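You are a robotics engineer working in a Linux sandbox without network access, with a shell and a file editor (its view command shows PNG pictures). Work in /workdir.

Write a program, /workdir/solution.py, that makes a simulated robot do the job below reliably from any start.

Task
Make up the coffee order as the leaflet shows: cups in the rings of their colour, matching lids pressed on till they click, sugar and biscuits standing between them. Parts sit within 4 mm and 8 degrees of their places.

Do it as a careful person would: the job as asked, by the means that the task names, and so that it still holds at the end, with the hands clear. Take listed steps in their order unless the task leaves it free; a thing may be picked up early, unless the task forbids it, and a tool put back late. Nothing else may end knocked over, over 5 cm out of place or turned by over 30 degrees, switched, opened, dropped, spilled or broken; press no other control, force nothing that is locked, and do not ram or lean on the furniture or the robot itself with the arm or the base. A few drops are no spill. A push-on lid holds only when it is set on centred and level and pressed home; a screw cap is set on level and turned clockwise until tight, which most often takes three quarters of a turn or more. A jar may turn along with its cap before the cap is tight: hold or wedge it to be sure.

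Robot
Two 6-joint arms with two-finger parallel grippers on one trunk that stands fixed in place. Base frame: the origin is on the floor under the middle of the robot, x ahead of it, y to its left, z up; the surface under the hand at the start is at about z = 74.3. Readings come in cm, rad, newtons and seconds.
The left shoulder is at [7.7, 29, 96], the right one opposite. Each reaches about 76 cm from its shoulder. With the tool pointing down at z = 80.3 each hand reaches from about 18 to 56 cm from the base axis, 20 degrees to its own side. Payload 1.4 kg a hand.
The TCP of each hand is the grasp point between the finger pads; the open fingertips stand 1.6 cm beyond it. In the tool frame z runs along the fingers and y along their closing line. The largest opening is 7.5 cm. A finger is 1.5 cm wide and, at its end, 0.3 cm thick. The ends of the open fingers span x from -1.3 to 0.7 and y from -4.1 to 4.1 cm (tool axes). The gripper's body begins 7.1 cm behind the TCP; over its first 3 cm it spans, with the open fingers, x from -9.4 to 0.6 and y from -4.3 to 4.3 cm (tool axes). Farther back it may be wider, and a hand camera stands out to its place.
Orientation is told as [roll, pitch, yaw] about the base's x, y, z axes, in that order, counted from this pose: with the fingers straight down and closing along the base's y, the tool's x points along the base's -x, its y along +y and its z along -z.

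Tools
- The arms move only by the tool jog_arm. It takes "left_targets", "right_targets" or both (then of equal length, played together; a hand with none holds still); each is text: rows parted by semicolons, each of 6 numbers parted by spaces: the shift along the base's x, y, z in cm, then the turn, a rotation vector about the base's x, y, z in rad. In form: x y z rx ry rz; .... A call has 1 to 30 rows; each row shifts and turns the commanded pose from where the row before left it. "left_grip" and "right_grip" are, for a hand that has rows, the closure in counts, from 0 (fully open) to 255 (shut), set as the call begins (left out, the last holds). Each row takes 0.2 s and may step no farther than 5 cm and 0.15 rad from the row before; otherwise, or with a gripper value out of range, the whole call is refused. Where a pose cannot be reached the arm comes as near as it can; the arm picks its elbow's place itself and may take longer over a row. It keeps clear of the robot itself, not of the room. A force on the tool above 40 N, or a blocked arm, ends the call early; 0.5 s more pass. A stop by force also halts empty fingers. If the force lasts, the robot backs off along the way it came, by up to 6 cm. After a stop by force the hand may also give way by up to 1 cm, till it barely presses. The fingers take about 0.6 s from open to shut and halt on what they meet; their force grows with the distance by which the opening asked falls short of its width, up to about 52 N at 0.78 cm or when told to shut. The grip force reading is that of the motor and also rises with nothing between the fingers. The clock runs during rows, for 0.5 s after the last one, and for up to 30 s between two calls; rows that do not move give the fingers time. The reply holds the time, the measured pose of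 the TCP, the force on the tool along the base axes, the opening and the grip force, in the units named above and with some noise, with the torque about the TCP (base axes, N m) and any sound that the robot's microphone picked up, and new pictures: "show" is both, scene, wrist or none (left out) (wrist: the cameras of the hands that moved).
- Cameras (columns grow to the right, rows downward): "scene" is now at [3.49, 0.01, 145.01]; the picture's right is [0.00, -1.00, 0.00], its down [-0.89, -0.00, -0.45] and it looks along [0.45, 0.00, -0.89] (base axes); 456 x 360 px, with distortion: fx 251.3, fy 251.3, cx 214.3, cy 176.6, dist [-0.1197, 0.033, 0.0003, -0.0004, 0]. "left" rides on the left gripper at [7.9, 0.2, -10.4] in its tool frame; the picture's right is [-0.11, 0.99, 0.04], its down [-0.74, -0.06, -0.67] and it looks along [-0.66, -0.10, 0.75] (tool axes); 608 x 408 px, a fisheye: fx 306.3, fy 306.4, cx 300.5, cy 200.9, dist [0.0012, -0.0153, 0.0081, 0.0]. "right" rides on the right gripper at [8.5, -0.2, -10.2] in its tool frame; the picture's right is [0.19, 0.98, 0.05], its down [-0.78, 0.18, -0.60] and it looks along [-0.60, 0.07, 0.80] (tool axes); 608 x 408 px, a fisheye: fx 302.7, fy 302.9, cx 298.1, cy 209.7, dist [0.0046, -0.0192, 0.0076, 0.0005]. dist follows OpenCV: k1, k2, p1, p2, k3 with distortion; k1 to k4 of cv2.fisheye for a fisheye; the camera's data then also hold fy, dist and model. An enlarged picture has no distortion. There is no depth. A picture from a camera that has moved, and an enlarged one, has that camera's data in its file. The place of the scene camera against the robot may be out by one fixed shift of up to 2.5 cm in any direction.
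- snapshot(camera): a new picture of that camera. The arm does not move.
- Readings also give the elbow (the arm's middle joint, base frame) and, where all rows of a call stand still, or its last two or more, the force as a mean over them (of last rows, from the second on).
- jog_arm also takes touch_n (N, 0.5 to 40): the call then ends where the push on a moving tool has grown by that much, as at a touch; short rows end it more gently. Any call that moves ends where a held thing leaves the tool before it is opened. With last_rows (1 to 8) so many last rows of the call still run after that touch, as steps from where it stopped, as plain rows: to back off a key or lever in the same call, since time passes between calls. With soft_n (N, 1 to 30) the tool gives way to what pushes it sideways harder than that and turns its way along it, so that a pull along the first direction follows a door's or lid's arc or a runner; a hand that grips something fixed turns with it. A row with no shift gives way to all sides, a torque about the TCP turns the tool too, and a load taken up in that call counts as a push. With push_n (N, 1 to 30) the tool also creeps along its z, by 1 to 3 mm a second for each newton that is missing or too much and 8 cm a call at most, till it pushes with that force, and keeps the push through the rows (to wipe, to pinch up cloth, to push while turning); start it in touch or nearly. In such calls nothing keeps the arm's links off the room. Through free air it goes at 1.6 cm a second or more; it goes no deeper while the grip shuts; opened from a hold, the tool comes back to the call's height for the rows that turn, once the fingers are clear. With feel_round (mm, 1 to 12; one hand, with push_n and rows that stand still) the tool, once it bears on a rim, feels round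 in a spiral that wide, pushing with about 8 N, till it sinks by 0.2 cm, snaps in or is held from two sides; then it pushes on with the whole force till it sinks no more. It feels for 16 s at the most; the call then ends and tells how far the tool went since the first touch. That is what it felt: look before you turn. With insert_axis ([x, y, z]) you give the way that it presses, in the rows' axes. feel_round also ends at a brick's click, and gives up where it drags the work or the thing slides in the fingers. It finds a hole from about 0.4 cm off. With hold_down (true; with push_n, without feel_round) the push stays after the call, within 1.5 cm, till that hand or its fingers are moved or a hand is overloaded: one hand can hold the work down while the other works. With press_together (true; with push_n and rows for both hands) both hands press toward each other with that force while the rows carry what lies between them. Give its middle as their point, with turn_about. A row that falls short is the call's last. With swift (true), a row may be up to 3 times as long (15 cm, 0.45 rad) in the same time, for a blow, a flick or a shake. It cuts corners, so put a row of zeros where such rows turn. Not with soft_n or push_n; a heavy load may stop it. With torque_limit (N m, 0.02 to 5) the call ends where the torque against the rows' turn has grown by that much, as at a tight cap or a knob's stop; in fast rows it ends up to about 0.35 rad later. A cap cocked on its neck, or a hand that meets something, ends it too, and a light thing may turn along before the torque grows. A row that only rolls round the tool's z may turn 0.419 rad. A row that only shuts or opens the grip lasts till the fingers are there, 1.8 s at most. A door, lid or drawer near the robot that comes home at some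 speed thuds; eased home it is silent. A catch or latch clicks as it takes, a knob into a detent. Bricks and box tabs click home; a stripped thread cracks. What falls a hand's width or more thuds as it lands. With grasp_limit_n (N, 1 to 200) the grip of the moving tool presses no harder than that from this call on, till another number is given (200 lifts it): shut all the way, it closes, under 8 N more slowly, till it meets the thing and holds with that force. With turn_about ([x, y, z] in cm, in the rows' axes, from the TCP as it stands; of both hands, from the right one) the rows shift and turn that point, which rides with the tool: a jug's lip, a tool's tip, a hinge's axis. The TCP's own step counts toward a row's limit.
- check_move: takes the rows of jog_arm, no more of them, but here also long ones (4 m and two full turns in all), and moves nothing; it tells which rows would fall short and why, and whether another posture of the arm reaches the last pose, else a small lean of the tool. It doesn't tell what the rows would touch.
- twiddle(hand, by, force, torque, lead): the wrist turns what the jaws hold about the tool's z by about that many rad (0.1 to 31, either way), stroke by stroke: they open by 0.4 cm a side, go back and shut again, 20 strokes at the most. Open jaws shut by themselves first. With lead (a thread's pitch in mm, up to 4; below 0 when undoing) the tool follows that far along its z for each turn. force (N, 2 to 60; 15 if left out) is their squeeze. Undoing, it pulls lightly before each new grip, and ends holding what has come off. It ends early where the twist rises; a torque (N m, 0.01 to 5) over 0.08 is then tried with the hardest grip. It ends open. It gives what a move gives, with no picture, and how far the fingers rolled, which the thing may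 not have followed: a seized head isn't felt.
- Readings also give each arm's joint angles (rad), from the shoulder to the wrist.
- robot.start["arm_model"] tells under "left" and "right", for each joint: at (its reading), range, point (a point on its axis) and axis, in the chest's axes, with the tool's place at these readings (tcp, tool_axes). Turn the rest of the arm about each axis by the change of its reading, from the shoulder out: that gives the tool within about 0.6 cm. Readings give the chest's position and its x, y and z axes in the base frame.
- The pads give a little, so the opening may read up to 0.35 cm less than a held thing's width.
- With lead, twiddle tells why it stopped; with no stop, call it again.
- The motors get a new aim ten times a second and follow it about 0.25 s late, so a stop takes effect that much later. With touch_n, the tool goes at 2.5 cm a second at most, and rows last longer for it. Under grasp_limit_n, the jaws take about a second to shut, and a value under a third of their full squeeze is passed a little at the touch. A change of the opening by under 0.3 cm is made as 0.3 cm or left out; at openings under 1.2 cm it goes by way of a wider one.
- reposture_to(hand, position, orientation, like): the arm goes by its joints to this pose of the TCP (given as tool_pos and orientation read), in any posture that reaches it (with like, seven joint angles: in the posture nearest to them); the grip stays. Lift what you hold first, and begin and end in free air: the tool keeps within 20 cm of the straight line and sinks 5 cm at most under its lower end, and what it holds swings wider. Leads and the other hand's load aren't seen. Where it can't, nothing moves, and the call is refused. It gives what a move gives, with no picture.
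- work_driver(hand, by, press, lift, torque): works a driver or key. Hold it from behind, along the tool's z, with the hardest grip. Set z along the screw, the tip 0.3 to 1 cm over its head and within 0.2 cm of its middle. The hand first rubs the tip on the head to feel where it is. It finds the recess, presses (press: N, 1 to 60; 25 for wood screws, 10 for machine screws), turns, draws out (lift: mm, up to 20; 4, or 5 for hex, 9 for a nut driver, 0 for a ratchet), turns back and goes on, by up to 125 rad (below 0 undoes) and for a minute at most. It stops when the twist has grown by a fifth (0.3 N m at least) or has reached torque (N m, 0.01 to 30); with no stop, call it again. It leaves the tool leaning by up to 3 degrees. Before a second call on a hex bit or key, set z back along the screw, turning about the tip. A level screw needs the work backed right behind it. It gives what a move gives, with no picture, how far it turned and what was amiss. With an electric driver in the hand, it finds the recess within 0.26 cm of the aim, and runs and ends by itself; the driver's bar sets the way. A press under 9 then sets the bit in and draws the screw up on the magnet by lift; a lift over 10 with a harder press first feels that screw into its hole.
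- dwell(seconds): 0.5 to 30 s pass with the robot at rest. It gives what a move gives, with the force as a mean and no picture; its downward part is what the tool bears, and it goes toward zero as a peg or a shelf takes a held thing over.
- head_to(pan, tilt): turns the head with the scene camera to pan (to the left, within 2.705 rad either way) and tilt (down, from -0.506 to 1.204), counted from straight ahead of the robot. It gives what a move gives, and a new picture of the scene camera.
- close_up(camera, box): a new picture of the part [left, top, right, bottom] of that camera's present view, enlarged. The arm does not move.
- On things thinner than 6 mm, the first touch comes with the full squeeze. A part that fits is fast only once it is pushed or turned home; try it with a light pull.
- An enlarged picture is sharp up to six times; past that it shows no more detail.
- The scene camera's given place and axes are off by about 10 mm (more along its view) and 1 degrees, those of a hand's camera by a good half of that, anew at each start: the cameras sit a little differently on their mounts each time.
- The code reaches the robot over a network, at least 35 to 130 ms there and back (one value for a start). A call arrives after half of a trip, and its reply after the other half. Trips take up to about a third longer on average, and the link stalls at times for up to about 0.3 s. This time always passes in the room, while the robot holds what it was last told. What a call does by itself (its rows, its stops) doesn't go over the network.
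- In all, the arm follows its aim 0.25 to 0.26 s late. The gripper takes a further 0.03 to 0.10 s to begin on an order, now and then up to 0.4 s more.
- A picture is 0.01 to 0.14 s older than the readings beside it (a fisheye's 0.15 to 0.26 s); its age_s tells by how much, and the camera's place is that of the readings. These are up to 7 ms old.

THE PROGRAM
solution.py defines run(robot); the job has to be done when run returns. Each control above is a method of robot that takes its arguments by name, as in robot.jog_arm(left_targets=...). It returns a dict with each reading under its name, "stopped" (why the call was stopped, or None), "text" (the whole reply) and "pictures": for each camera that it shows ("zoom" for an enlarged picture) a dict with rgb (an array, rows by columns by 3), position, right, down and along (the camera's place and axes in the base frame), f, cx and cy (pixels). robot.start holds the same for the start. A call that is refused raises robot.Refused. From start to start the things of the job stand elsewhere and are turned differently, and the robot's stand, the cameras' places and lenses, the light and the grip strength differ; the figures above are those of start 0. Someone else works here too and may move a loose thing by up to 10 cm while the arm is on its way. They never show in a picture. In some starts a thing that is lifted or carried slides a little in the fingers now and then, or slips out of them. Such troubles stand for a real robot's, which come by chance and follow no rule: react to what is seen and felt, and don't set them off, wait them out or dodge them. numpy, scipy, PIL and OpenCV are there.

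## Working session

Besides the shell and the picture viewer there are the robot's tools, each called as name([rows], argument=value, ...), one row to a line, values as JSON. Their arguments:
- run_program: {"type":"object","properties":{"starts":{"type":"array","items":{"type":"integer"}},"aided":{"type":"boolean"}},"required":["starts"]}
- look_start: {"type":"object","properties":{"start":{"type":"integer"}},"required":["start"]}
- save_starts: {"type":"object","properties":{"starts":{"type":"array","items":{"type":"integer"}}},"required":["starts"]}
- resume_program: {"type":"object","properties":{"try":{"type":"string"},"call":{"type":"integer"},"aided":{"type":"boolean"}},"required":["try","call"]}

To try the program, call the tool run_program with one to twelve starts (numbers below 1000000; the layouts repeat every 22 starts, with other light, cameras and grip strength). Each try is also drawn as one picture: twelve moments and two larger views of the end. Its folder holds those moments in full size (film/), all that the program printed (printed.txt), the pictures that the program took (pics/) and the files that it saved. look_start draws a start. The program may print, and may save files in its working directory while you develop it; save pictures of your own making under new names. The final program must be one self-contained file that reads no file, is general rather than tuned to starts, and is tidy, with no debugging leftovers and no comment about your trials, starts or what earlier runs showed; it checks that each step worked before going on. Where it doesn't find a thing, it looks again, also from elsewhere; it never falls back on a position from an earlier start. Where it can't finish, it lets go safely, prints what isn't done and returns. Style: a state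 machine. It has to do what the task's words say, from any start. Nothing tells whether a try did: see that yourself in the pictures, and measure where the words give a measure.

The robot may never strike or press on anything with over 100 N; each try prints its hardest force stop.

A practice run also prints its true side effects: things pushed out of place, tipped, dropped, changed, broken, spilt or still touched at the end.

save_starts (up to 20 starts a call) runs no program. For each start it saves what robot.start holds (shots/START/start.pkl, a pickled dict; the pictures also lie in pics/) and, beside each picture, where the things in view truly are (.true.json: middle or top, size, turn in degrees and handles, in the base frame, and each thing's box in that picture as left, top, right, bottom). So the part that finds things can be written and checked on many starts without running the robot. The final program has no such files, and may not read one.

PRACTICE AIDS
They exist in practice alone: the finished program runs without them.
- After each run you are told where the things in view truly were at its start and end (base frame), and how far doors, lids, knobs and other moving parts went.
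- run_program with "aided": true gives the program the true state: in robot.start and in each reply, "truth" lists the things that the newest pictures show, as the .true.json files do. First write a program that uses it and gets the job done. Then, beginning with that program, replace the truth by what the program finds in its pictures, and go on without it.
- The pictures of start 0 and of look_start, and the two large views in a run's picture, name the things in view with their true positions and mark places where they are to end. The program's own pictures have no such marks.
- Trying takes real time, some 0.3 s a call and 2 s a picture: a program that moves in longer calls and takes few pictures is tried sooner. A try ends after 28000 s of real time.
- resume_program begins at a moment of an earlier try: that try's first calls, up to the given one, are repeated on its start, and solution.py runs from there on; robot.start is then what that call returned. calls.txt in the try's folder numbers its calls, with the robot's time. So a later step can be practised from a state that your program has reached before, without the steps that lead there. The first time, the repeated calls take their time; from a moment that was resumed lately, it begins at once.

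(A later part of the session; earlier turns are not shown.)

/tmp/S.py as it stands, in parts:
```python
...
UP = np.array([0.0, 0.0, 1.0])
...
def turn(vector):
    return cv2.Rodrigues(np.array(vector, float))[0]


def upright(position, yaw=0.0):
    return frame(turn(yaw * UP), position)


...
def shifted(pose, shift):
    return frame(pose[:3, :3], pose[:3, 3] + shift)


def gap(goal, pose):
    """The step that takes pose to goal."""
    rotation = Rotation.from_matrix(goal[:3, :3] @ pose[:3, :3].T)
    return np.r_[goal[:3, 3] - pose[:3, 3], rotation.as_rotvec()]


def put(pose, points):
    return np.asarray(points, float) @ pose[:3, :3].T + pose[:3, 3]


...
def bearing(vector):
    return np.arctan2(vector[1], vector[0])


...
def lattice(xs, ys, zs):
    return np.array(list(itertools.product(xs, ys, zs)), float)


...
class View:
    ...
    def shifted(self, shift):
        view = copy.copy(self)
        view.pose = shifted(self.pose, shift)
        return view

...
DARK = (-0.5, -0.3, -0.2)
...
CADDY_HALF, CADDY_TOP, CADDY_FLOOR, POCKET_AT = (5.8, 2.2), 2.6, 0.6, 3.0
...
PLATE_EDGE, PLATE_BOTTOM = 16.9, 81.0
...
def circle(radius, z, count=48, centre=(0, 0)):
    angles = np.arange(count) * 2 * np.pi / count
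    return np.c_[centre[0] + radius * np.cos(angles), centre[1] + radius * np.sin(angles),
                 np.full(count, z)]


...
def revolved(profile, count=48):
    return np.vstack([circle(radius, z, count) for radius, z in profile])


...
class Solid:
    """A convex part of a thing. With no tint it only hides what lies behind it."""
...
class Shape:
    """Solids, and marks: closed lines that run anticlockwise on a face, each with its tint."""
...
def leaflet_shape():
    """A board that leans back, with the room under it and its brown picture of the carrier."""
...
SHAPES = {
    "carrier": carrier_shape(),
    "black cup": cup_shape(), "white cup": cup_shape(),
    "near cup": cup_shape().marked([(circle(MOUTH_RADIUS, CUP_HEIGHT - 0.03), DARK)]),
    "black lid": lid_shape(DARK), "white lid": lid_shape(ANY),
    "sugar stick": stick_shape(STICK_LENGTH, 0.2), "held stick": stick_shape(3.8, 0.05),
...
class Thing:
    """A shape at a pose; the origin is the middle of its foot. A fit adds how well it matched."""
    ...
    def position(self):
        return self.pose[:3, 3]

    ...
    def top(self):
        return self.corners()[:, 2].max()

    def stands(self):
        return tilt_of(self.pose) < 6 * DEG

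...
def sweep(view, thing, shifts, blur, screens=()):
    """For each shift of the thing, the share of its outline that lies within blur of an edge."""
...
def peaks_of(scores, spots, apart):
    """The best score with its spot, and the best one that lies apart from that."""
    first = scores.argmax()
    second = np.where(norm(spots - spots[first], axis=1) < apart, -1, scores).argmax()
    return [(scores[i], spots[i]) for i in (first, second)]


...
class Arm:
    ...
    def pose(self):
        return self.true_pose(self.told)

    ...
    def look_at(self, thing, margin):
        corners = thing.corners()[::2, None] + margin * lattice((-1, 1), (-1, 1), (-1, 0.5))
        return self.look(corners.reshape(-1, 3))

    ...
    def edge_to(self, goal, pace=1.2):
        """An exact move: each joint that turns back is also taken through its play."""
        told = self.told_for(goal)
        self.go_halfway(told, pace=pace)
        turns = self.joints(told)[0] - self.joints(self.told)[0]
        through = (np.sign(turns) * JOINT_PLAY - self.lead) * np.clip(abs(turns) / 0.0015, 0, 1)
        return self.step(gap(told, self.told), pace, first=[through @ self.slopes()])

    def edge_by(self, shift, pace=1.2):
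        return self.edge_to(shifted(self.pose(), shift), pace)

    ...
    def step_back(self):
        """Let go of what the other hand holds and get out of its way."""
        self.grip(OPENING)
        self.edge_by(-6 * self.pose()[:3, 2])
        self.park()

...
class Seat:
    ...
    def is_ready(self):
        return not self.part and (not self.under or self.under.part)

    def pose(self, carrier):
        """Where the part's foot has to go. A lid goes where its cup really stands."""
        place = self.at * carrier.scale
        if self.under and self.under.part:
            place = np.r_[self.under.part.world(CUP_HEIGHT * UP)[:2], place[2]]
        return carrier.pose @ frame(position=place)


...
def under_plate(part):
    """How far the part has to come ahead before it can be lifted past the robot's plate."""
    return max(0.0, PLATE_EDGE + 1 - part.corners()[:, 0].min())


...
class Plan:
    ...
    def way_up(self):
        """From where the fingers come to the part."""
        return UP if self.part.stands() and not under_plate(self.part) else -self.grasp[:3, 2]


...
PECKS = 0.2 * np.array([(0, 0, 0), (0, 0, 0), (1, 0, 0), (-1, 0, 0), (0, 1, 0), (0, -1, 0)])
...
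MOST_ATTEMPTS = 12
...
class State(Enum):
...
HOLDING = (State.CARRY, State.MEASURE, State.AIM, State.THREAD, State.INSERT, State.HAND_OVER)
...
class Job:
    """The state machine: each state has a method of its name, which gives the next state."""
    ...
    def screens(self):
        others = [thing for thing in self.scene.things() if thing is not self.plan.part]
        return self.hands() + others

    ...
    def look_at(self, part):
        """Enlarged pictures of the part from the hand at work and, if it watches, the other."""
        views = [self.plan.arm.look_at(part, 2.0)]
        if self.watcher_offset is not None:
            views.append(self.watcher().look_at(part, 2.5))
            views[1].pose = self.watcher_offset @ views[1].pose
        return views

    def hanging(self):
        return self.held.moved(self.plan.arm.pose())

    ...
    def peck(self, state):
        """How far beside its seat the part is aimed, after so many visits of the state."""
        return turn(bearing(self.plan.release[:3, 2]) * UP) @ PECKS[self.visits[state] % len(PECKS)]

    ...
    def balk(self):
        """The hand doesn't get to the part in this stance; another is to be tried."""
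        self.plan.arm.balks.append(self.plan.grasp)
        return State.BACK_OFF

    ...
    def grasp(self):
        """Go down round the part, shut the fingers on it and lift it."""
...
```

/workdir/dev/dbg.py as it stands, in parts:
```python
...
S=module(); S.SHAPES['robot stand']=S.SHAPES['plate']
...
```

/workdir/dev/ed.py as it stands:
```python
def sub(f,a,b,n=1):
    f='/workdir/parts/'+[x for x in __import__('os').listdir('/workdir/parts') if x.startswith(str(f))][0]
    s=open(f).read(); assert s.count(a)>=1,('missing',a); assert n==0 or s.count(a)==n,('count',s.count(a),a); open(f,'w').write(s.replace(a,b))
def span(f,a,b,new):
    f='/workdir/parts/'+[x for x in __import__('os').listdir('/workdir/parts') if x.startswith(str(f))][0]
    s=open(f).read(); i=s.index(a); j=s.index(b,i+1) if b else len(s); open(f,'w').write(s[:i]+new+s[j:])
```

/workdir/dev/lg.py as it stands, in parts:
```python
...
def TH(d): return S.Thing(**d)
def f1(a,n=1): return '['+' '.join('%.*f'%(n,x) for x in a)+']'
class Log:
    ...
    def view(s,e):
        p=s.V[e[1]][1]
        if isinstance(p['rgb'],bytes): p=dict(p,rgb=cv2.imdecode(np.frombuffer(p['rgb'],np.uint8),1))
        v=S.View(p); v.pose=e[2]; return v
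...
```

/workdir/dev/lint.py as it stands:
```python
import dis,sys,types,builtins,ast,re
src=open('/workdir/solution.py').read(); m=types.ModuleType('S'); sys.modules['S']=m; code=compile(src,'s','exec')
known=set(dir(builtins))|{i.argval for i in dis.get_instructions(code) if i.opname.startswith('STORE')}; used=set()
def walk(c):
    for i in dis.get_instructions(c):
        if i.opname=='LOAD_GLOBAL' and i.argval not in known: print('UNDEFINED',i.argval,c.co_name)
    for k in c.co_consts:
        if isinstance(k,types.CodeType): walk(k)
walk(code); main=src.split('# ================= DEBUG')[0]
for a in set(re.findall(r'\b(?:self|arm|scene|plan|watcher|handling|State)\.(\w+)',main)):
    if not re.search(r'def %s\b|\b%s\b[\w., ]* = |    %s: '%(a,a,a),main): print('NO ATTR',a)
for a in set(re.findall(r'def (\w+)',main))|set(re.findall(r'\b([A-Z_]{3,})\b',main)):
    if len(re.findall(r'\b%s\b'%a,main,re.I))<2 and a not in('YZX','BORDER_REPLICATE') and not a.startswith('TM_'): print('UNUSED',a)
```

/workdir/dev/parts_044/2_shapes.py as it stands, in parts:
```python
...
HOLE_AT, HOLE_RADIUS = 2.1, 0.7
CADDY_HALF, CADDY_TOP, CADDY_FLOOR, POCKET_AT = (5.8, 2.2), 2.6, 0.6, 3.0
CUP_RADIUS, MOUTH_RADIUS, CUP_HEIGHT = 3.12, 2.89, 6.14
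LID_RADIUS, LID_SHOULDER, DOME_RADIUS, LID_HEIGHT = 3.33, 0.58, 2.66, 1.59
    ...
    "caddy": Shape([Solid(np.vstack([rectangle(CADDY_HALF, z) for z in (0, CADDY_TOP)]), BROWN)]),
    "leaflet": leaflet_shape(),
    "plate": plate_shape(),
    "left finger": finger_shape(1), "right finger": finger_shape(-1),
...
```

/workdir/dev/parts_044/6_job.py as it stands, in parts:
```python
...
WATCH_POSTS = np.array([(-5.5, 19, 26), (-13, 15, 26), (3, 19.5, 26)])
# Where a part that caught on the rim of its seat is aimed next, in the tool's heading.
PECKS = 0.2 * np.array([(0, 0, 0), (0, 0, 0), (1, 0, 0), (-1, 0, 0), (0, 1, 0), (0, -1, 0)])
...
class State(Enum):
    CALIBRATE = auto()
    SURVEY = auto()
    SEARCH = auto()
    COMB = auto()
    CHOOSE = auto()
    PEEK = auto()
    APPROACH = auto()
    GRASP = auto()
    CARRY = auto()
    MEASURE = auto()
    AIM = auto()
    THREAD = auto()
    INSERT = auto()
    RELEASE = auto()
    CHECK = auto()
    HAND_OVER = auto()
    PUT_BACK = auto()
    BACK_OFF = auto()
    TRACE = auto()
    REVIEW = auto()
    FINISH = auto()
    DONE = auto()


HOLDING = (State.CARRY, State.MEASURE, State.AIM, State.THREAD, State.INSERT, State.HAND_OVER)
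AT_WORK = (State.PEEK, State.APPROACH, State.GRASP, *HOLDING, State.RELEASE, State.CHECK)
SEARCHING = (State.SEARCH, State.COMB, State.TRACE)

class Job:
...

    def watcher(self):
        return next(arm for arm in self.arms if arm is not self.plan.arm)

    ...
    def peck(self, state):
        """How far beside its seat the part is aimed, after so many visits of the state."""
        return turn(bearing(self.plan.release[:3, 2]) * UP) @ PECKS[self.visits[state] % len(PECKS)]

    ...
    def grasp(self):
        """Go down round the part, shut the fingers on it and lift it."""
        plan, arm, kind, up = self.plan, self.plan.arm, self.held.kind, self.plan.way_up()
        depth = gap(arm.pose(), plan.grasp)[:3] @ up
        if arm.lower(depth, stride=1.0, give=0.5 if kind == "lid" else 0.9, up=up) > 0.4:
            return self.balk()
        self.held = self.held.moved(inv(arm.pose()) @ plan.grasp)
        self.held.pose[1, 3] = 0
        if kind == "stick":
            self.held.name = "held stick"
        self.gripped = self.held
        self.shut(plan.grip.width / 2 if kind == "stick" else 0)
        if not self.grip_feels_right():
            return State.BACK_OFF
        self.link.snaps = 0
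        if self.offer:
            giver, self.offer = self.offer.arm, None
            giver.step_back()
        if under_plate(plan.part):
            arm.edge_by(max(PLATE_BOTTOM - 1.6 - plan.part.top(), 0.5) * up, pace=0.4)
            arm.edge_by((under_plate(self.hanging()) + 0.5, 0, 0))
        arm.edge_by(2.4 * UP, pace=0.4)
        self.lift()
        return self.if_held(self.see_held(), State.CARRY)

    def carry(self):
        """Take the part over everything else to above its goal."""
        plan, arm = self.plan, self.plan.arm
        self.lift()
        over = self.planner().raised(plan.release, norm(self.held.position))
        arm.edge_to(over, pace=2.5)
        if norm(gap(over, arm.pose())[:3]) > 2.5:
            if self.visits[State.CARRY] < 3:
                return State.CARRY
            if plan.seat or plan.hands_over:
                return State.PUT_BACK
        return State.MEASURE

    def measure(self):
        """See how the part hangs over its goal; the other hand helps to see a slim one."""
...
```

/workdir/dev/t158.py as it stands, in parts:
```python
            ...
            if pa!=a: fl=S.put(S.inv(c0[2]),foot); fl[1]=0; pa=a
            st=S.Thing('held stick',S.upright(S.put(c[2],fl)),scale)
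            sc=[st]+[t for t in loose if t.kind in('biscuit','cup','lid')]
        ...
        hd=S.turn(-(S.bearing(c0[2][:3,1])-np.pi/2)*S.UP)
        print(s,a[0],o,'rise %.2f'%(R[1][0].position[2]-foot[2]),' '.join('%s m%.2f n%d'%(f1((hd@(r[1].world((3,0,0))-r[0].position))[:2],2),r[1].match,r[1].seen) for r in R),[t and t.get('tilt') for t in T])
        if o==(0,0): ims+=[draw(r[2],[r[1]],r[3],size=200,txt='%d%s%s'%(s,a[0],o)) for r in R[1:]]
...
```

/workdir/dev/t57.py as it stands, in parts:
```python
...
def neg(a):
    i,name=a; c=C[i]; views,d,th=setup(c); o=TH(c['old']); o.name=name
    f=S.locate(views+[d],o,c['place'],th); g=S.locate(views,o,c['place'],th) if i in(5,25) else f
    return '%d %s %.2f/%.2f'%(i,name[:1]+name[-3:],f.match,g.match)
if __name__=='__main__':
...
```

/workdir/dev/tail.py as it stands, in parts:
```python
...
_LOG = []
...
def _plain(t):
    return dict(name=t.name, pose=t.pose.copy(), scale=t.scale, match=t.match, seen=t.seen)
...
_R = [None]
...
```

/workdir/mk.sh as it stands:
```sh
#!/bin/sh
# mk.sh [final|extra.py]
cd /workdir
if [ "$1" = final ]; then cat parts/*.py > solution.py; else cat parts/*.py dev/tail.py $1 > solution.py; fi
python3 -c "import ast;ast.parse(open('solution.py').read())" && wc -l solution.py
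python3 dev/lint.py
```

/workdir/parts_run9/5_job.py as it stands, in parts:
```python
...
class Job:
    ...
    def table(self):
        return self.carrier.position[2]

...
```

View /workdir/v/a.png

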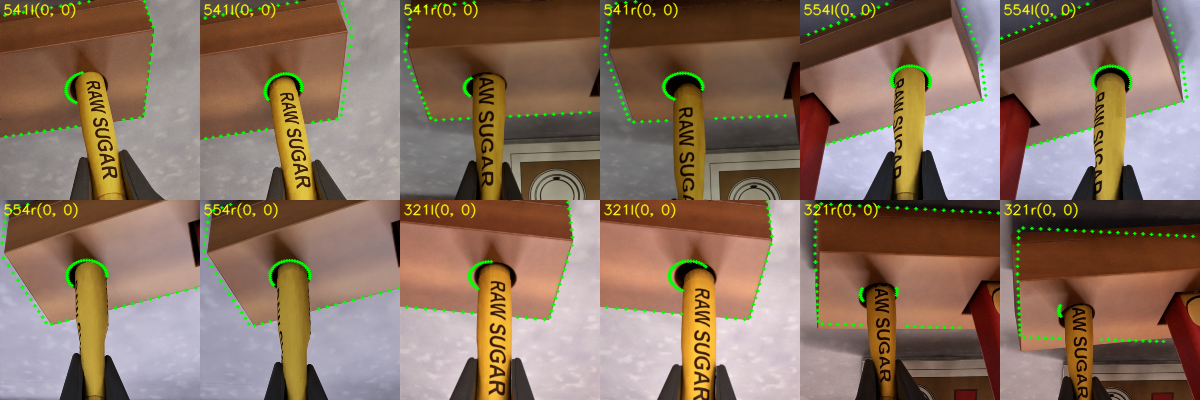

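```bash
cd /workdir/dev && export OMP_NUM_THREADS=1 && cat > t159.py <<'E'
from lg import *
S.SHAPES['hole']=S.Shape([S.Solid(S.revolved([(.83,0),(.83,2.6)]))],[(S.circle(.83,2.6),S.DARK)]); ims=[]
shifts=.06*S.lattice(range(-40,41),range(-40,41),(0,))
for s in (541,554,321):
    g=Log('45:%d'%s); C=TH([e for e in g.L if e[0]=='state' and e[4]][-1][4]); scale=C.scale; z0=C.position[2]; pa=None
    for e in g.L:
        if e[0]!='pull': continue
        _,n,a,o,foot,c0,c1=e; R=[]
        hd=S.turn(-(S.bearing(c0[2][:3,1])-np.pi/2)*S.UP)
        for c in (c0,c1):
            v=g.view((0,c[0],c[1]))
            if pa!=a: fl=S.put(S.inv(c0[2]),foot); fl[1]=0; pa=a
            st=S.Thing('held stick',S.upright(S.put(c[2],fl)),scale)
            h=S.Thing('hole',S.upright((*st.position[:2],z0)),scale)
            sc=S.sweep(v,h,shifts,.05,[st]); (s1,p1),(s2,p2)=S.peaks_of(sc,shifts,.4)
            R.append('%s %.2f/%.2f'%(f1((hd@p1)[:2],2),s1,s2))
        T=[min([t for t in c[4] if 'caddy' in t['name']],key=lambda t:S.norm(foot-t['centre']),default=None) for c in (c0,c1)]
        print(s,a[0],o,'rise %.2f'%(st.position[2]-foot[2]),*R,[t and t.get('tilt') for t in T][1] or '')
E
python3 t159.py
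```

```text
541 l (0, 0) rise 1.45 [-0.12 -0.06] 0.98/0.50 [-0.00 -0.12] 0.66/0.50 
541 l (0, 0) rise 1.83 [-0.24 -0.05] 0.99/0.45 [-0.06 -0.06] 1.00/0.45 
541 l (0.3, 0) rise 1.30 [-0.61 -0.16] 0.99/0.52 [-0.31 -0.17] 0.96/0.52 
541 l (0, 0.3) rise 1.64 [-0.18 0.07] 0.96/0.38 [0.00 0.06] 0.94/0.39 
541 l (-0.3, 0) rise 1.43 [0.06 -0.12] 0.59/0.53 [0.24 -0.13] 0.66/0.50 
541 l (0, -0.3) rise 1.20 [-0.13 -0.30] 0.59/0.45 [-0.01 -0.24] 0.69/0.48 
541 l (0.5, 0.5) rise 1.22 [-0.77 0.33] 0.94/0.39 [-0.59 0.26] 0.91/0.41 
541 l (-0.5, -0.5) rise 1.37 [0.23 -0.49] 0.49/0.35 [0.76 -0.62] 0.49/0.38 
541 r (0, 0) rise 0.88 [-0.19 -0.10] 0.65/0.39 [0.72 -0.07] 0.81/0.36 3
541 r (0, 0) rise 2.16 [-0.34 -0.33] 0.92/0.52 [-0.34 -0.39] 0.97/0.37 
541 r (0.3, 0) rise 1.05 [-0.45 -0.25] 0.96/0.55 [-0.09 -0.23] 0.89/0.37 
541 r (0, 0.3) rise 1.51 [-0.04 -0.42] 0.79/0.37 [0.02 -0.36] 0.71/0.39 
541 r (-0.3, 0) rise 1.48 [0.15 -0.26] 0.61/0.36 [0.33 -0.34] 0.63/0.38 
541 r (0, -0.3) rise 1.30 [-0.12 0.01] 0.83/0.42 [-0.07 -0.05] 0.93/0.42 
541 r (0.5, 0.5) rise 1.04 [-0.48 -0.62] 0.91/0.49 [-0.35 -0.57] 0.91/0.41 
541 r (-0.5, -0.5) rise 1.34 [0.32 0.21] 0.58/0.39 [0.56 0.12] 0.55/0.37 
554 l (0, 0) rise 1.31 [-0.18 -0.06] 0.97/0.52 [-0.06 -0.06] 0.87/0.53 
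554 l (0, 0) rise 1.93 [-0.36 0.00] 0.99/0.47 [-0.12 -0.06] 1.00/0.56 
554 l (0.3, 0) rise 1.21 [-0.72 0.00] 1.00/0.46 [-0.36 0.06] 1.00/0.54 
554 l (0, 0.3) rise 1.41 [-0.18 0.18] 0.92/0.54 [-0.06 0.06] 0.81/0.49 
554 l (-0.3, 0) rise 1.42 [-0.06 0.00] 0.77/0.50 [0.18 0.06] 0.82/0.52 
554 l (0, -0.3) rise 1.27 [-0.24 -0.24] 0.98/0.47 [0.06 -0.18] 0.77/0.53 
554 l (0.5, 0.5) rise 1.36 [-0.77 0.43] 1.00/0.42 [-0.53 0.37] 1.00/0.56 
554 l (-0.5, -0.5) rise 1.34 [0.30 -0.36] 0.78/0.51 [0.48 -0.36] 0.73/0.51 
554 r (0, 0) rise 1.35 [-0.29 -0.15] 0.78/0.49 [-0.17 -0.08] 0.84/0.51 
554 r (0, 0) rise 1.76 [-0.29 -0.09] 0.91/0.49 [-0.23 -0.08] 0.87/0.46 
554 r (0.3, 0) rise 1.35 [-0.59 -0.12] 0.98/0.44 [-0.48 -0.05] 0.99/0.43 
554 r (0, 0.3) rise 1.58 [-0.21 -0.26] 0.85/0.49 [-0.33 -0.28] 0.94/0.51 
554 r (-0.3, 0) rise 1.42 [-0.05 -0.07] 0.74/0.54 [0.07 -0.11] 0.74/0.53 
554 r (0, -0.3) rise 1.23 [-0.54 0.00] 0.85/0.49 [-0.19 0.04] 0.80/0.44 
554 r (0.5, 0.5) rise 1.24 [-0.92 -0.40] 0.96/0.35 [-0.69 -0.37] 0.94/0.46 
554 r (-0.5, -0.5) rise 1.50 [0.08 0.37] 0.80/0.48 [0.44 0.41] 0.91/0.54 
321 l (0, 0) rise 1.64 [-0.13 -0.11] 0.99/0.45 [0.11 -0.13] 0.99/0.47 
321 l (0, 0) rise 1.81 [-0.43 -0.14] 0.99/0.46 [-0.14 -0.23] 1.00/0.48 
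321 l (0.3, 0) rise 1.41 [-0.50 -0.26] 1.00/0.53 [-0.44 -0.26] 1.00/0.50 
321 l (0, 0.3) rise 1.45 [-0.18 -0.04] 1.00/0.41 [-0.01 -0.06] 1.00/0.43 
321 l (-0.3, 0) rise 1.51 [0.04 -0.18] 0.97/0.47 [0.17 -0.13] 0.80/0.48 
321 l (0, -0.3) rise 1.24 [-0.51 -0.32] 0.99/0.58 [0.03 -0.30] 0.97/0.51 
321 l (0.5, 0.5) rise 1.32 [-0.77 0.13] 0.97/0.53 [-0.47 0.10] 0.99/0.42 
321 l (-0.5, -0.5) rise 1.34 [0.37 -0.57] 0.69/0.48 [0.37 -0.63] 0.69/0.47 
321 r (0, 0) rise 0.92 [-0.13 -0.03] 0.79/0.62 [0.49 0.01] 0.95/0.57 4
321 r (0, 0) rise 1.69 [-0.22 -0.13] 0.95/0.57 [1.29 0.25] 0.77/0.62 8
321 r (0.3, 0) rise 1.28 [-0.24 -0.25] 0.92/0.60 [-0.18 -0.26] 0.74/0.55 
321 r (0, 0.3) rise 1.40 [0.03 -0.38] 0.71/0.55 [0.21 -0.42] 0.72/0.54 
321 r (-0.3, 0) rise 1.41 [0.22 -0.11] 0.76/0.56 [0.45 -0.17] 0.72/0.63 
321 r (0, -0.3) rise 1.03 [-0.18 0.04] 0.93/0.59 [0.09 -0.14] 0.72/0.60 
321 r (0.5, 0.5) rise 1.08 [-0.41 -0.70] 0.97/0.58 [-0.18 -0.76] 0.94/0.60 
321 r (-0.5, -0.5) rise 1.30 [0.38 0.03] 0.75/0.54 [0.63 0.04] 0.72/0.62 
```

```bash
cd /workdir/dev && export OMP_NUM_THREADS=1 && cat > e200.py <<'E'
from ed import *
sub(2,'''CADDY_HALF, CADDY_TOP, CADDY_FLOOR, POCKET_AT = (5.8, 2.2), 2.6, 0.6, 3.0
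''','''CADDY_HALF, CADDY_TOP, CADDY_FLOOR = (5.8, 2.2), 2.6, 0.6
POCKET_AT, POCKET_RADIUS = 3.0, 0.83
''')
sub(2,'''    "leaflet": leaflet_shape(),
''','''    "round pocket": Shape([Solid(revolved([(POCKET_RADIUS, 0), (POCKET_RADIUS, CADDY_TOP)]))],
                          [(circle(POCKET_RADIUS, CADDY_TOP), DARK)]),
    "leaflet": leaflet_shape(),
''')
sub(6,'''    GRASP = auto()
''','''    GRASP = auto()
    DRAW = auto()
    HOIST = auto()
''')
sub(6,'''AT_WORK = (State.PEEK, State.APPROACH, State.GRASP, *HOLDING, State.RELEASE, State.CHECK)
''','''TAKING = (State.PEEK, State.APPROACH, State.GRASP, State.DRAW, State.HOIST)
AT_WORK = (*TAKING, *HOLDING, State.RELEASE, State.CHECK)
''')
sub(6,'''    def watcher(self):
''','''    def pocket_is_down(self):
        """Whether the held stick's pocket shows round it at the height of a caddy that stands on
        the table. That of a lifted caddy seems to lie behind the stick."""
        stick, span = self.hanging(), np.arange(-2.1, 2.11, 0.06)
        pocket = Thing("round pocket", upright((*self.foot()[:2], self.scene.table)), stick.scale)
        shifts = lattice(span, span, (0,))
        scores = sweep(self.plan.arm.look_at(pocket, 2.5), pocket, shifts, 0.05, [stick])
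        return norm(shifts[scores.argmax()]) < 0.6

    def watcher(self):
''')
sub(6,'''        """Go down round the part, shut the fingers on it and lift it."""
''','''        """Go down round the part and shut the fingers on it."""
''')
sub(6,'''            giver.step_back()
        if under_plate(plan.part):
            arm.edge_by(max(PLATE_BOTTOM - 1.6 - plan.part.top(), 0.5) * up, pace=0.4)
''','''            giver.step_back()
        in_caddy = kind == "stick" and plan.part.stands() and self.pocket_is_down()
        return State.DRAW if in_caddy else State.HOIST

    def draw(self):
        """Draw a stick most of the way out of its caddy. If the light caddy comes along, it is
        set down again, and the stick is drawn up another side of its pocket."""
        arm, start = self.plan.arm, shifted(self.plan.grasp, 1.5 * self.peck(State.DRAW))
        for height in (0.4, 0.9, 1.4):
            arm.edge_to(shifted(start, height * UP), pace=0.4)
        if self.pocket_is_down():
            return State.HOIST
        for height in (0.7, 0.1):
            arm.edge_to(shifted(self.plan.grasp, height * UP), pace=0.4)
        return State.DRAW if self.visits[State.DRAW] < len(PECKS) else self.balk()

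    def hoist(self):
        """Take the part up to the height of travel, and see how it hangs in the fingers."""
        plan, arm = self.plan, self.plan.arm
        if under_plate(plan.part):
            arm.edge_by(max(PLATE_BOTTOM - 1.6 - plan.part.top(), 0.5) * plan.way_up(), pace=0.4)
''')
sub(6,'''        """How far beside its seat the part is aimed, after so many visits of the state."""''','''        """How far beside its straight way the part is aimed, after so many visits of the state."""''')
sub(6,'''# Where a part that caught on the rim of its seat is aimed next, in the tool's heading.''','''# Where a part that caught on a rim is aimed next, in the tool's heading.''')
E
python3 e200.py
cat >> tail.py <<'E'
_pid = Job.pocket_is_down
def _pocket_is_down(s):
    g = globals(); sw = g["sweep"]; got = []
    def w(view, thing, shifts, blur, screens=()):
        r = sw(view, thing, shifts, blur, screens); got.append((view.n, view.pose.copy(), _plain(thing), _plain(screens[0]), peaks_of(r, shifts, .4))); return r
    g["sweep"] = w
    try: r = _pid(s)
    finally: g["sweep"] = sw
    _LOG.append(("pocket", *got[0], r, s.plan.arm.pose(), s.plan.grasp.copy(), s.visits[State.DRAW], [t for t in _R[0].truth or [] if "caddy" in t["name"]]))
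    return r
Job.pocket_is_down = _pocket_is_down
E
cat > x12.py <<'E'
# ---- practice only: sticks only
Job.open_seats = lambda j: [s for s in j.scene.seats if s.kind == "stick" and s.is_ready() and j.attempts[s.name] < MOST_ATTEMPTS]
E
cat > t160.py <<'E'
from lg import *
for d in sorted(glob.glob('/workdir/runs/%03d_start*/log.pkl'%int(sys.argv[1]))):
    s=re.match(r'.*_start(\d+)/',d).group(1); g=Log(sys.argv[1]+':'+s); print(s,end='')
    for e in g.L:
        if e[0]!='pocket': continue
        _,n,vp,h,st,pk,r,P,G,vis,T=e; hd=S.turn(-(S.bearing(G[:3,1])-np.pi/2)*S.UP); t=min(T,key=lambda t:S.norm(P[:3,3]-t['centre']),default={})
        print(('\n  ' if not vis else '')+' |%s %s %.2f/%.2f%s%s'%(f1(hd@S.gap(P,G)[:3]) if vis else '',f1((hd@pk[0][1])[:2]),pk[0][0],pk[1][0],'' if r else ' UP',' T%d'%t['tilt'] if t.get('tilt') else ''),end='')
    print()
E
cd .. && ./mk.sh dev/x12.py
```

```text
2378 solution.py
NO ATTR mean
UNUSED INTER_LINEAR
UNUSED ZYZ
UNUSED MORPH_CLOSE
UNUSED MORPH_OPEN
```

run_program(starts=[541,321,453,554,13,35,4,26,552,555], aided=true)

```text
start 541: the program ran to its end; ended at 285 s after 235 calls; force stops 0; side effects: none; picture: runs/046_start541/film.png
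truly, at the start (base frame, cm): cup carrier middle [41.5, 5.4, 75.4], turned -173.0 degrees; black piccolo cup middle [29.6, 24.2, 77.1], turned -79.0 degrees; black piccolo cup middle [46.2, 22.5, 77.1], turned -79.0 degrees; white piccolo cup middle [41.2, -8.8, 77.1], turned -73.0 degrees; white piccolo cup middle [52.6, -8.7, 77.1], turned -93.0 degrees; wrapped biscuit middle [56.6, 28.1, 78.2], turned 88.0 degrees; sugar stick middle [56.8, 34.3, 78.4]; wrapped biscuit middle [59.6, -16.8, 78.2], turned 102.0 degrees; sugar stick middle [60.8, -22.8, 78.3]; black piccolo lid middle [30.5, 34.0, 74.7], turned -46.0 degrees; black piccolo lid middle [41.0, 34.5, 74.7], turned -40.0 degrees; white piccolo lid middle [41.4, -32.1, 74.7], turned 10.0 degrees; white piccolo lid middle [51.5, -33.2, 74.7], turned 144.0 degrees; sugar caddy middle [56.7, 31.0, 75.2], turned -92.0 degrees
truly, at the end (base frame, cm): cup carrier middle [41.5, 5.4, 75.4], turned -173.0 degrees; black piccolo cup middle [29.6, 24.2, 77.1], turned -79.0 degrees; black piccolo cup middle [46.2, 22.5, 77.1], turned -79.0 degrees; white piccolo cup middle [41.2, -8.8, 77.1], turned -73.0 degrees; white piccolo cup middle [52.6, -8.7, 77.1], turned -93.0 degrees; wrapped biscuit middle [56.6, 28.1, 78.2], turned 88.0 degrees; sugar stick middle [41.2, 7.6, 78.2]; wrapped biscuit middle [59.7, -17.2, 78.2], turned 102.0 degrees; sugar stick middle [41.7, 3.3, 78.2]; black piccolo lid middle [30.5, 34.0, 74.7], turned -46.0 degrees; black piccolo lid middle [41.0, 34.5, 74.7], turned -40.0 degrees; white piccolo lid middle [41.4, -32.1, 74.7], turned 10.0 degrees; white piccolo lid middle [51.5, -33.2, 74.7], turned 144.0 degrees
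Not done: white cup, black cup, white cup, black cup, white lid, black lid, white lid, black lid, biscuit, biscuit
calls 235 views 128 real 695 cpu 39

start 321: the program ran to its end; ended at 358 s after 357 calls; force stops 0; side effects: none; picture: runs/046_start321/film.png
truly, at the start (base frame, cm): cup carrier middle [41.5, 5.4, 75.4], turned -173.0 degrees; black piccolo cup middle [29.6, 24.2, 77.1], turned -79.0 degrees; black piccolo cup middle [46.2, 22.5, 77.1], turned -79.0 degrees; white piccolo cup middle [41.2, -8.8, 77.1], turned -73.0 degrees; white piccolo cup middle [52.6, -8.7, 77.1], turned -93.0 degrees; wrapped biscuit middle [56.6, 28.1, 78.2], turned 88.0 degrees; sugar stick middle [56.8, 34.3, 78.4]; wrapped biscuit middle [59.6, -16.8, 78.2], turned 102.0 degrees; sugar stick middle [60.8, -22.8, 78.3]; black piccolo lid middle [30.5, 34.0, 74.7], turned -46.0 degrees; black piccolo lid middle [41.0, 34.5, 74.7], turned -40.0 degrees; white piccolo lid middle [41.4, -32.1, 74.7], turned 10.0 degrees; white piccolo lid middle [51.5, -33.2, 74.7], turned 144.0 degrees; sugar caddy middle [56.7, 31.0, 75.2], turned -92.0 degrees
truly, at the end (base frame, cm): cup carrier middle [41.5, 5.4, 75.4], turned -173.0 degrees; black piccolo cup middle [29.6, 24.2, 77.1], turned -79.0 degrees; black piccolo cup middle [46.2, 22.5, 77.1], turned -79.0 degrees; white piccolo cup middle [41.2, -8.8, 77.1], turned -73.0 degrees; white piccolo cup middle [52.6, -8.7, 77.1], turned -93.0 degrees; wrapped biscuit middle [56.6, 28.1, 78.2], turned 88.0 degrees; sugar stick middle [41.7, 3.3, 78.2]; wrapped biscuit middle [59.6, -16.7, 78.2], turned 103.0 degrees; sugar stick middle [41.2, 7.6, 78.2]; black piccolo lid middle [30.5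, 34.0, 74.7], turned -46.0 degrees; black piccolo lid middle [41.0, 34.5, 74.7], turned -40.0 degrees; white piccolo lid middle [41.4, -32.1, 74.7], turned 10.0 degrees; white piccolo lid middle [51.5, -33.2, 74.7], turned 144.0 degrees
Not done: white cup, black cup, white cup, black cup, white lid, black lid, white lid, black lid, biscuit, biscuit
calls 357 views 213 real 989 cpu 49

start 453: the program ran to its end; ended at 380 s after 358 calls; force stops 0; side effects: none; picture: runs/046_start453/film.png
truly, at the start (base frame, cm): cup carrier middle [41.5, 5.5, 75.4], turned -173.0 degrees; black piccolo cup middle [29.6, 24.2, 77.1], turned -79.0 degrees; black piccolo cup middle [46.2, 22.5, 77.1], turned -79.0 degrees; white piccolo cup middle [41.2, -8.8, 77.1], turned -73.0 degrees; white piccolo cup middle [52.6, -8.7, 77.1], turned -93.0 degrees; wrapped biscuit middle [56.6, 28.1, 78.2], turned 88.0 degrees; sugar stick middle [56.8, 34.3, 78.4]; wrapped biscuit middle [59.6, -16.8, 78.2], turned 102.0 degrees; sugar stick middle [60.8, -22.8, 78.3]; black piccolo lid middle [30.5, 34.0, 74.7], turned -46.0 degrees; black piccolo lid middle [41.0, 34.5, 74.7], turned -40.0 degrees; white piccolo lid middle [41.4, -32.0, 74.7], turned 10.0 degrees; white piccolo lid middle [51.5, -33.2, 74.7], turned 144.0 degrees; sugar caddy middle [56.7, 31.0, 75.2], turned -92.0 degrees
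truly, at the end (base frame, cm): cup carrier middle [41.5, 5.5, 75.4], turned -173.0 degrees; black piccolo cup middle [29.6, 24.2, 77.1], turned -79.0 degrees; black piccolo cup middle [46.2, 22.5, 77.1], turned -79.0 degrees; white piccolo cup middle [41.2, -8.8, 77.1], turned -73.0 degrees; white piccolo cup middle [52.6, -8.7, 77.1], turned -93.0 degrees; wrapped biscuit middle [56.6, 28.1, 78.2], turned 88.0 degrees; sugar stick middle [41.7, 3.3, 78.2]; wrapped biscuit middle [59.8, -17.0, 78.2], turned 104.0 degrees; sugar stick middle [41.2, 7.7, 78.1]; black piccolo lid middle [30.5, 34.0, 74.7], turned -46.0 degrees; black piccolo lid middle [41.0, 34.5, 74.7], turned -40.0 degrees; white piccolo lid middle [41.4, -32.0, 74.7], turned 10.0 degrees; white piccolo lid middle [51.5, -33.2, 74.7], turned 144.0 degrees
Not done: white cup, black cup, white cup, black cup, white lid, black lid, white lid, black lid, biscuit, biscuit
calls 358 views 213 real 1037 cpu 49

start 554: the program ran to its end; ended at 289 s after 235 calls; force stops 0; side effects: none; picture: runs/046_start554/film.png
truly, at the start (base frame, cm): cup carrier middle [33.3, 2.5, 75.9], turned -115.0 degrees; black piccolo cup middle [31.3, 21.9, 77.5], turned -101.0 degrees; black piccolo cup middle [39.0, 22.6, 77.5], turned -105.0 degrees; white piccolo cup middle [24.7, -18.9, 77.5], turned 180.0 degrees; white piccolo cup middle [49.6, -16.5, 77.5], turned -111.0 degrees; wrapped biscuit middle [52.6, 22.5, 78.6], turned 108.0 degrees; sugar stick middle [50.6, 28.1, 78.7]; wrapped biscuit middle [52.8, -26.4, 78.6], turned 111.0 degrees; sugar stick middle [54.8, -31.9, 78.7]; black piccolo lid middle [31.3, 34.6, 75.2], turned -51.0 degrees; black piccolo lid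 middle [42.8, 34.0, 75.2], turned -155.0 degrees; white piccolo lid middle [23.8, -35.2, 75.2], turned 24.0 degrees; white piccolo lid middle [38.3, -27.7, 75.2], turned -6.0 degrees; sugar caddy middle [51.7, 25.1, 75.7], turned -70.0 degrees; sugar caddy middle [53.8, -29.0, 75.7], turned -69.0 degrees; leaflet middle [66.1, -1.1, 86.8], turned -88.0 degrees
truly, at the end (base frame, cm): cup carrier middle [33.3, 2.5, 75.9], turned -115.0 degrees; black piccolo cup middle [31.3, 21.9, 77.5], turned -101.0 degrees; black piccolo cup middle [39.0, 22.6, 77.5], turned -105.0 degrees; white piccolo cup middle [24.7, -18.9, 77.5], turned 180.0 degrees; white piccolo cup middle [49.6, -16.5, 77.5], turned -111.0 degrees; wrapped biscuit middle [52.6, 22.5, 78.6], turned 108.0 degrees; sugar stick middle [35.2, 1.6, 78.5]; wrapped biscuit middle [52.8, -26.2, 78.6], turned 114.0 degrees; sugar stick middle [31.5, 3.5, 78.5]; black piccolo lid middle [31.3, 34.6, 75.2], turned -51.0 degrees; black piccolo lid middle [42.8, 34.0, 75.2], turned -155.0 degrees; white piccolo lid middle [23.8, -35.2, 75.2], turned 24.0 degrees; white piccolo lid middle [38.3, -27.7, 75.2], turned -6.0 degrees
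Not done: white cup, black cup, white cup, black cup, white lid, black lid, white lid, black lid, biscuit, biscuit
calls 235 views 126 real 696 cpu 38

start 13: the program ran to its end; ended at 302 s after 234 calls; force stops 0; side effects: none; picture: runs/046_start13/film.png
truly, at the start (base frame, cm): cup carrier middle [41.5, 5.5, 75.4], turned -173.0 degrees; black piccolo cup middle [29.6, 24.2, 77.1], turned -79.0 degrees; black piccolo cup middle [46.2, 22.5, 77.1], turned -79.0 degrees; white piccolo cup middle [41.2, -8.8, 77.1], turned -73.0 degrees; white piccolo cup middle [52.6, -8.7, 77.1], turned -93.0 degrees; wrapped biscuit middle [56.6, 28.1, 78.2], turned 88.0 degrees; sugar stick middle [56.8, 34.3, 78.4]; wrapped biscuit middle [59.6, -16.8, 78.2], turned 102.0 degrees; sugar stick middle [60.8, -22.8, 78.3]; black piccolo lid middle [30.5, 34.0, 74.7], turned -46.0 degrees; black piccolo lid middle [41.0, 34.5, 74.7], turned -40.0 degrees; white piccolo lid middle [41.4, -32.0, 74.7], turned 10.0 degrees; white piccolo lid middle [51.5, -33.2, 74.7], turned 144.0 degrees; sugar caddy middle [56.7, 31.0, 75.2], turned -92.0 degrees
truly, at the end (base frame, cm): cup carrier middle [41.5, 5.5, 75.4], turned -173.0 degrees; black piccolo cup middle [29.6, 24.2, 77.1], turned -79.0 degrees; black piccolo cup middle [46.2, 22.5, 77.1], turned -79.0 degrees; white piccolo cup middle [41.2, -8.8, 77.1], turned -73.0 degrees; white piccolo cup middle [52.6, -8.7, 77.1], turned -93.0 degrees; wrapped biscuit middle [56.6, 28.1, 78.2], turned 88.0 degrees; sugar stick middle [41.3, 7.5, 78.2]; wrapped biscuit middle [59.8, -17.2, 78.2], turned 104.0 degrees; sugar stick middle [41.7, 3.3, 78.1]; black piccolo lid middle [30.5, 34.0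, 74.7], turned -46.0 degrees; black piccolo lid middle [41.0, 34.5, 74.7], turned -40.0 degrees; white piccolo lid middle [41.4, -32.0, 74.7], turned 10.0 degrees; white piccolo lid middle [51.5, -33.2, 74.7], turned 144.0 degrees
Not done: white cup, black cup, white cup, black cup, white lid, black lid, white lid, black lid, biscuit, biscuit
calls 234 views 128 real 724 cpu 40

start 35: the program ran to its end; ended at 298 s after 262 calls; force stops 0; side effects: none; picture: runs/046_start35/film.png
truly, at the start (base frame, cm): cup carrier middle [41.5, 5.4, 75.4], turned -173.0 degrees; black piccolo cup middle [29.6, 24.2, 77.1], turned -79.0 degrees; black piccolo cup middle [46.2, 22.5, 77.1], turned -79.0 degrees; white piccolo cup middle [41.2, -8.8, 77.1], turned -73.0 degrees; white piccolo cup middle [52.6, -8.7, 77.1], turned -93.0 degrees; wrapped biscuit middle [56.6, 28.1, 78.2], turned 88.0 degrees; sugar stick middle [56.8, 34.3, 78.4]; wrapped biscuit middle [59.6, -16.8, 78.2], turned 102.0 degrees; sugar stick middle [60.8, -22.8, 78.3]; black piccolo lid middle [30.5, 34.0, 74.7], turned -46.0 degrees; black piccolo lid middle [41.0, 34.5, 74.7], turned -40.0 degrees; white piccolo lid middle [41.4, -32.1, 74.7], turned 10.0 degrees; white piccolo lid middle [51.5, -33.2, 74.7], turned 144.0 degrees
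truly, at the end (base frame, cm): cup carrier middle [41.5, 5.4, 75.4], turned -173.0 degrees; black piccolo cup middle [29.6, 24.2, 77.1], turned -79.0 degrees; black piccolo cup middle [46.2, 22.5, 77.1], turned -79.0 degrees; white piccolo cup middle [41.2, -8.8, 77.1], turned -73.0 degrees; white piccolo cup middle [52.6, -8.7, 77.1], turned -93.0 degrees; wrapped biscuit middle [56.6, 28.1, 78.2], turned 88.0 degrees; sugar stick middle [41.2, 7.6, 78.2]; wrapped biscuit middle [59.5, -17.2, 78.2], turned 103.0 degrees; sugar stick middle [41.7, 3.4, 78.2]; black piccolo lid middle [30.5, 34.0, 74.7], turned -46.0 degrees; black piccolo lid middle [41.0, 34.5, 74.7], turned -40.0 degrees; white piccolo lid middle [41.4, -32.1, 74.7], turned 10.0 degrees; white piccolo lid middle [51.5, -33.2, 74.7], turned 144.0 degrees
Not done: white cup, black cup, white cup, black cup, white lid, black lid, white lid, black lid, biscuit, biscuit
calls 262 views 146 real 750 cpu 42

start 4: the program ran to its end; ended at 287 s after 230 calls; force stops 0; side effects: none; picture: runs/046_start4/film.png
truly, at the start (base frame, cm): cup carrier middle [33.3, 2.5, 75.9], turned -115.0 degrees; black piccolo cup middle [31.3, 21.9, 77.5], turned -101.0 degrees; black piccolo cup middle [39.0, 22.6, 77.5], turned -105.0 degrees; white piccolo cup middle [24.7, -18.9, 77.5], turned 180.0 degrees; white piccolo cup middle [49.6, -16.5, 77.5], turned -111.0 degrees; wrapped biscuit middle [52.6, 22.5, 78.6], turned 108.0 degrees; sugar stick middle [50.6, 28.1, 78.7]; wrapped biscuit middle [52.8, -26.4, 78.6], turned 111.0 degrees; sugar stick middle [54.8, -31.9, 78.7]; black piccolo lid middle [31.3, 34.6, 75.2], turned -51.0 degrees; black piccolo lid middle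 [42.8, 34.0, 75.2], turned -155.0 degrees; white piccolo lid middle [23.8, -35.2, 75.2], turned 24.0 degrees; white piccolo lid middle [38.3, -27.7, 75.2], turned -6.0 degrees; sugar caddy middle [51.7, 25.1, 75.7], turned -70.0 degrees; sugar caddy middle [53.8, -29.0, 75.7], turned -69.0 degrees; leaflet middle [66.1, -1.1, 86.8], turned -88.0 degrees
truly, at the end (base frame, cm): cup carrier middle [33.3, 2.5, 75.9], turned -115.0 degrees; black piccolo cup middle [31.3, 21.9, 77.5], turned -101.0 degrees; black piccolo cup middle [39.0, 22.6, 77.5], turned -105.0 degrees; white piccolo cup middle [24.7, -18.9, 77.5], turned 180.0 degrees; white piccolo cup middle [49.6, -16.5, 77.5], turned -111.0 degrees; wrapped biscuit middle [52.6, 22.5, 78.6], turned 108.0 degrees; sugar stick middle [35.2, 1.6, 78.5]; wrapped biscuit middle [52.9, -26.2, 78.6], turned 113.0 degrees; sugar stick middle [31.5, 3.4, 78.5]; black piccolo lid middle [31.3, 34.6, 75.2], turned -51.0 degrees; black piccolo lid middle [42.8, 34.0, 75.2], turned -155.0 degrees; white piccolo lid middle [23.8, -35.2, 75.2], turned 24.0 degrees; white piccolo lid middle [38.3, -27.7, 75.2], turned -6.0 degrees
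Not done: white cup, black cup, white cup, black cup, white lid, black lid, white lid, black lid, biscuit, biscuit
calls 230 views 126 real 689 cpu 39

start 26: the program ran to its end; ended at 327 s after 273 calls; force stops 0; side effects: none; picture: runs/046_start26/film.png
truly, at the start (base frame, cm): cup carrier middle [33.3, 2.5, 75.9], turned -115.0 degrees; black piccolo cup middle [31.3, 21.9, 77.5], turned -101.0 degrees; black piccolo cup middle [39.0, 22.6, 77.5], turned -105.0 degrees; white piccolo cup middle [24.7, -18.9, 77.5], turned 180.0 degrees; white piccolo cup middle [49.6, -16.5, 77.5], turned -111.0 degrees; wrapped biscuit middle [52.6, 22.5, 78.6], turned 108.0 degrees; sugar stick middle [50.6, 28.1, 78.7]; wrapped biscuit middle [52.8, -26.4, 78.6], turned 111.0 degrees; sugar stick middle [54.8, -31.9, 78.7]; black piccolo lid middle [31.3, 34.6, 75.2], turned -51.0 degrees; black piccolo lid middle [42.8, 34.0, 75.2], turned -155.0 degrees; white piccolo lid middle [23.8, -35.2, 75.2], turned 24.0 degrees; white piccolo lid middle [38.3, -27.7, 75.2], turned -6.0 degrees; sugar caddy middle [53.8, -29.0, 75.7], turned -69.0 degrees; leaflet middle [66.1, -1.1, 86.8], turned -88.0 degrees
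truly, at the end (base frame, cm): cup carrier middle [33.3, 2.5, 75.9], turned -115.0 degrees; black piccolo cup middle [31.3, 21.9, 77.5], turned -101.0 degrees; black piccolo cup middle [39.0, 22.6, 77.5], turned -105.0 degrees; white piccolo cup middle [24.7, -18.9, 77.5], turned 180.0 degrees; white piccolo cup middle [49.6, -16.5, 77.5], turned -111.0 degrees; wrapped biscuit middle [52.6, 22.5, 78.6], turned 108.0 degrees; sugar stick middle [35.3, 1.6, 78.5]; wrapped biscuit middle [52.9, -26.4, 78.6], turned 113.0 degrees; sugar stick middle [31.5, 3.4, 78.5]; black piccolo lid middle [31.3, 34.6, 75.2], turned -51.0 degrees; black piccolo lid middle [42.8, 34.0, 75.2], turned -155.0 degrees; white piccolo lid middle [23.8, -35.2, 75.2], turned 24.0 degrees; white piccolo lid middle [38.3, -27.7, 75.2], turned -6.0 degrees
Not done: white cup, black cup, white cup, black cup, white lid, black lid, white lid, black lid, biscuit, biscuit
calls 273 views 152 real 845 cpu 41

start 552: the program ran to its end; ended at 311 s after 302 calls; force stops 0; side effects: none; picture: runs/046_start552/film.png
truly, at the start (base frame, cm): cup carrier middle [41.7, 6.3, 74.6], turned 90.0 degrees; black piccolo cup middle [30.7, 27.8, 76.1], turned 67.0 degrees; black piccolo cup middle [45.8, 25.5, 76.1], turned -69.0 degrees; white piccolo cup middle [40.6, -13.7, 76.1], turned -80.0 degrees; white piccolo cup middle [49.0, -13.6, 76.1], turned -92.0 degrees; wrapped biscuit middle [58.5, 28.5, 77.1], turned 115.0 degrees; sugar stick middle [56.2, 33.6, 77.2]; wrapped biscuit middle [63.5, -13.1, 77.1], turned 89.0 degrees; sugar stick middle [63.3, -18.7, 77.2]; black piccolo lid middle [33.1, 39.9, 74.0], turned -65.0 degrees; black piccolo lid middle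 [51.1, 45.0, 74.0], turned -62.0 degrees; white piccolo lid middle [40.9, -24.9, 74.0], turned -52.0 degrees; white piccolo lid middle [55.6, -27.4, 74.0], turned 100.0 degrees
truly, at the end (base frame, cm): cup carrier middle [41.7, 6.3, 74.6], turned 90.0 degrees; black piccolo cup middle [30.7, 27.8, 76.1], turned 67.0 degrees; black piccolo cup middle [45.8, 25.5, 76.1], turned -69.0 degrees; white piccolo cup middle [40.6, -13.7, 76.1], turned -80.0 degrees; white piccolo cup middle [49.0, -13.6, 76.1], turned -92.0 degrees; wrapped biscuit middle [58.5, 28.5, 77.1], turned 115.0 degrees; sugar stick middle [43.7, 6.3, 77.0]; wrapped biscuit middle [63.5, -13.1, 77.1], turned 89.0 degrees; sugar stick middle [39.8, 6.3, 77.0]; black piccolo lid middle [33.1, 39.9, 74.0], turned -65.0 degrees; black piccolo lid middle [51.1, 45.0, 74.0], turned -62.0 degrees; white piccolo lid middle [40.9, -24.9, 74.0], turned -52.0 degrees; white piccolo lid middle [55.6, -27.4, 74.0], turned 100.0 degrees
Not done: white cup, black cup, white cup, black cup, white lid, black lid, white lid, black lid, biscuit, biscuit
calls 302 views 180 real 833 cpu 46

start 555: the program ran to its end; ended at 363 s after 344 calls; force stops 0; side effects: none; picture: runs/046_start555/film.png
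truly, at the start (base frame, cm): cup carrier middle [46.0, 8.2, 75.1], turned 92.0 degrees; black piccolo cup middle [28.5, 25.2, 76.6], turned -66.0 degrees; black piccolo cup middle [36.9, 26.6, 76.6], turned -77.0 degrees; white piccolo cup middle [40.6, -18.8, 76.6], turned -69.0 degrees; white piccolo cup middle [50.0, -12.4, 76.6], turned -80.0 degrees; wrapped biscuit middle [61.6, 31.4, 77.7], turned 80.0 degrees; sugar stick middle [62.6, 37.1, 77.8]; wrapped biscuit middle [59.8, -23.6, 77.7], turned 107.0 degrees; sugar stick middle [61.4, -29.1, 77.8]; black piccolo lid middle [31.6, 39.0, 74.4], turned -94.0 degrees; black piccolo lid middle [48.5, 27.6, 74.4], turned -22.0 degrees; white piccolo lid middle [35.7, -28.1, 74.4], turned 22.0 degrees; white piccolo lid middle [51.4, -27.0, 74.4], turned 50.0 degrees; sugar caddy middle [60.5, -26.2, 74.9], turned -73.0 degrees
truly, at the end (base frame, cm): cup carrier middle [46.0, 8.2, 75.1], turned 92.0 degrees; black piccolo cup middle [28.5, 25.2, 76.6], turned -66.0 degrees; black piccolo cup middle [36.9, 26.6, 76.6], turned -77.0 degrees; white piccolo cup middle [40.6, -18.8, 76.6], turned -69.0 degrees; white piccolo cup middle [50.0, -12.4, 76.6], turned -80.0 degrees; wrapped biscuit middle [61.6, 31.4, 77.7], turned 80.0 degrees; sugar stick middle [48.0, 8.3, 77.6]; wrapped biscuit middle [59.8, -23.6, 77.7], turned 107.0 degrees; sugar stick middle [44.0, 8.2, 77.6]; black piccolo lid middle [31.6, 39.0, 74.4], turned -94.0 degrees; black piccolo lid middle [48.5, 27.6, 74.4], turned -22.0 degrees; white piccolo lid middle [35.7, -28.1, 74.4], turned 22.0 degrees; white piccolo lid middle [51.4, -27.0, 74.4], turned 50.0 degrees
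Not done: white cup, black cup, white cup, black cup, white lid, black lid, white lid, black lid, biscuit, biscuit
calls 344 views 209 real 973 cpu 49
```

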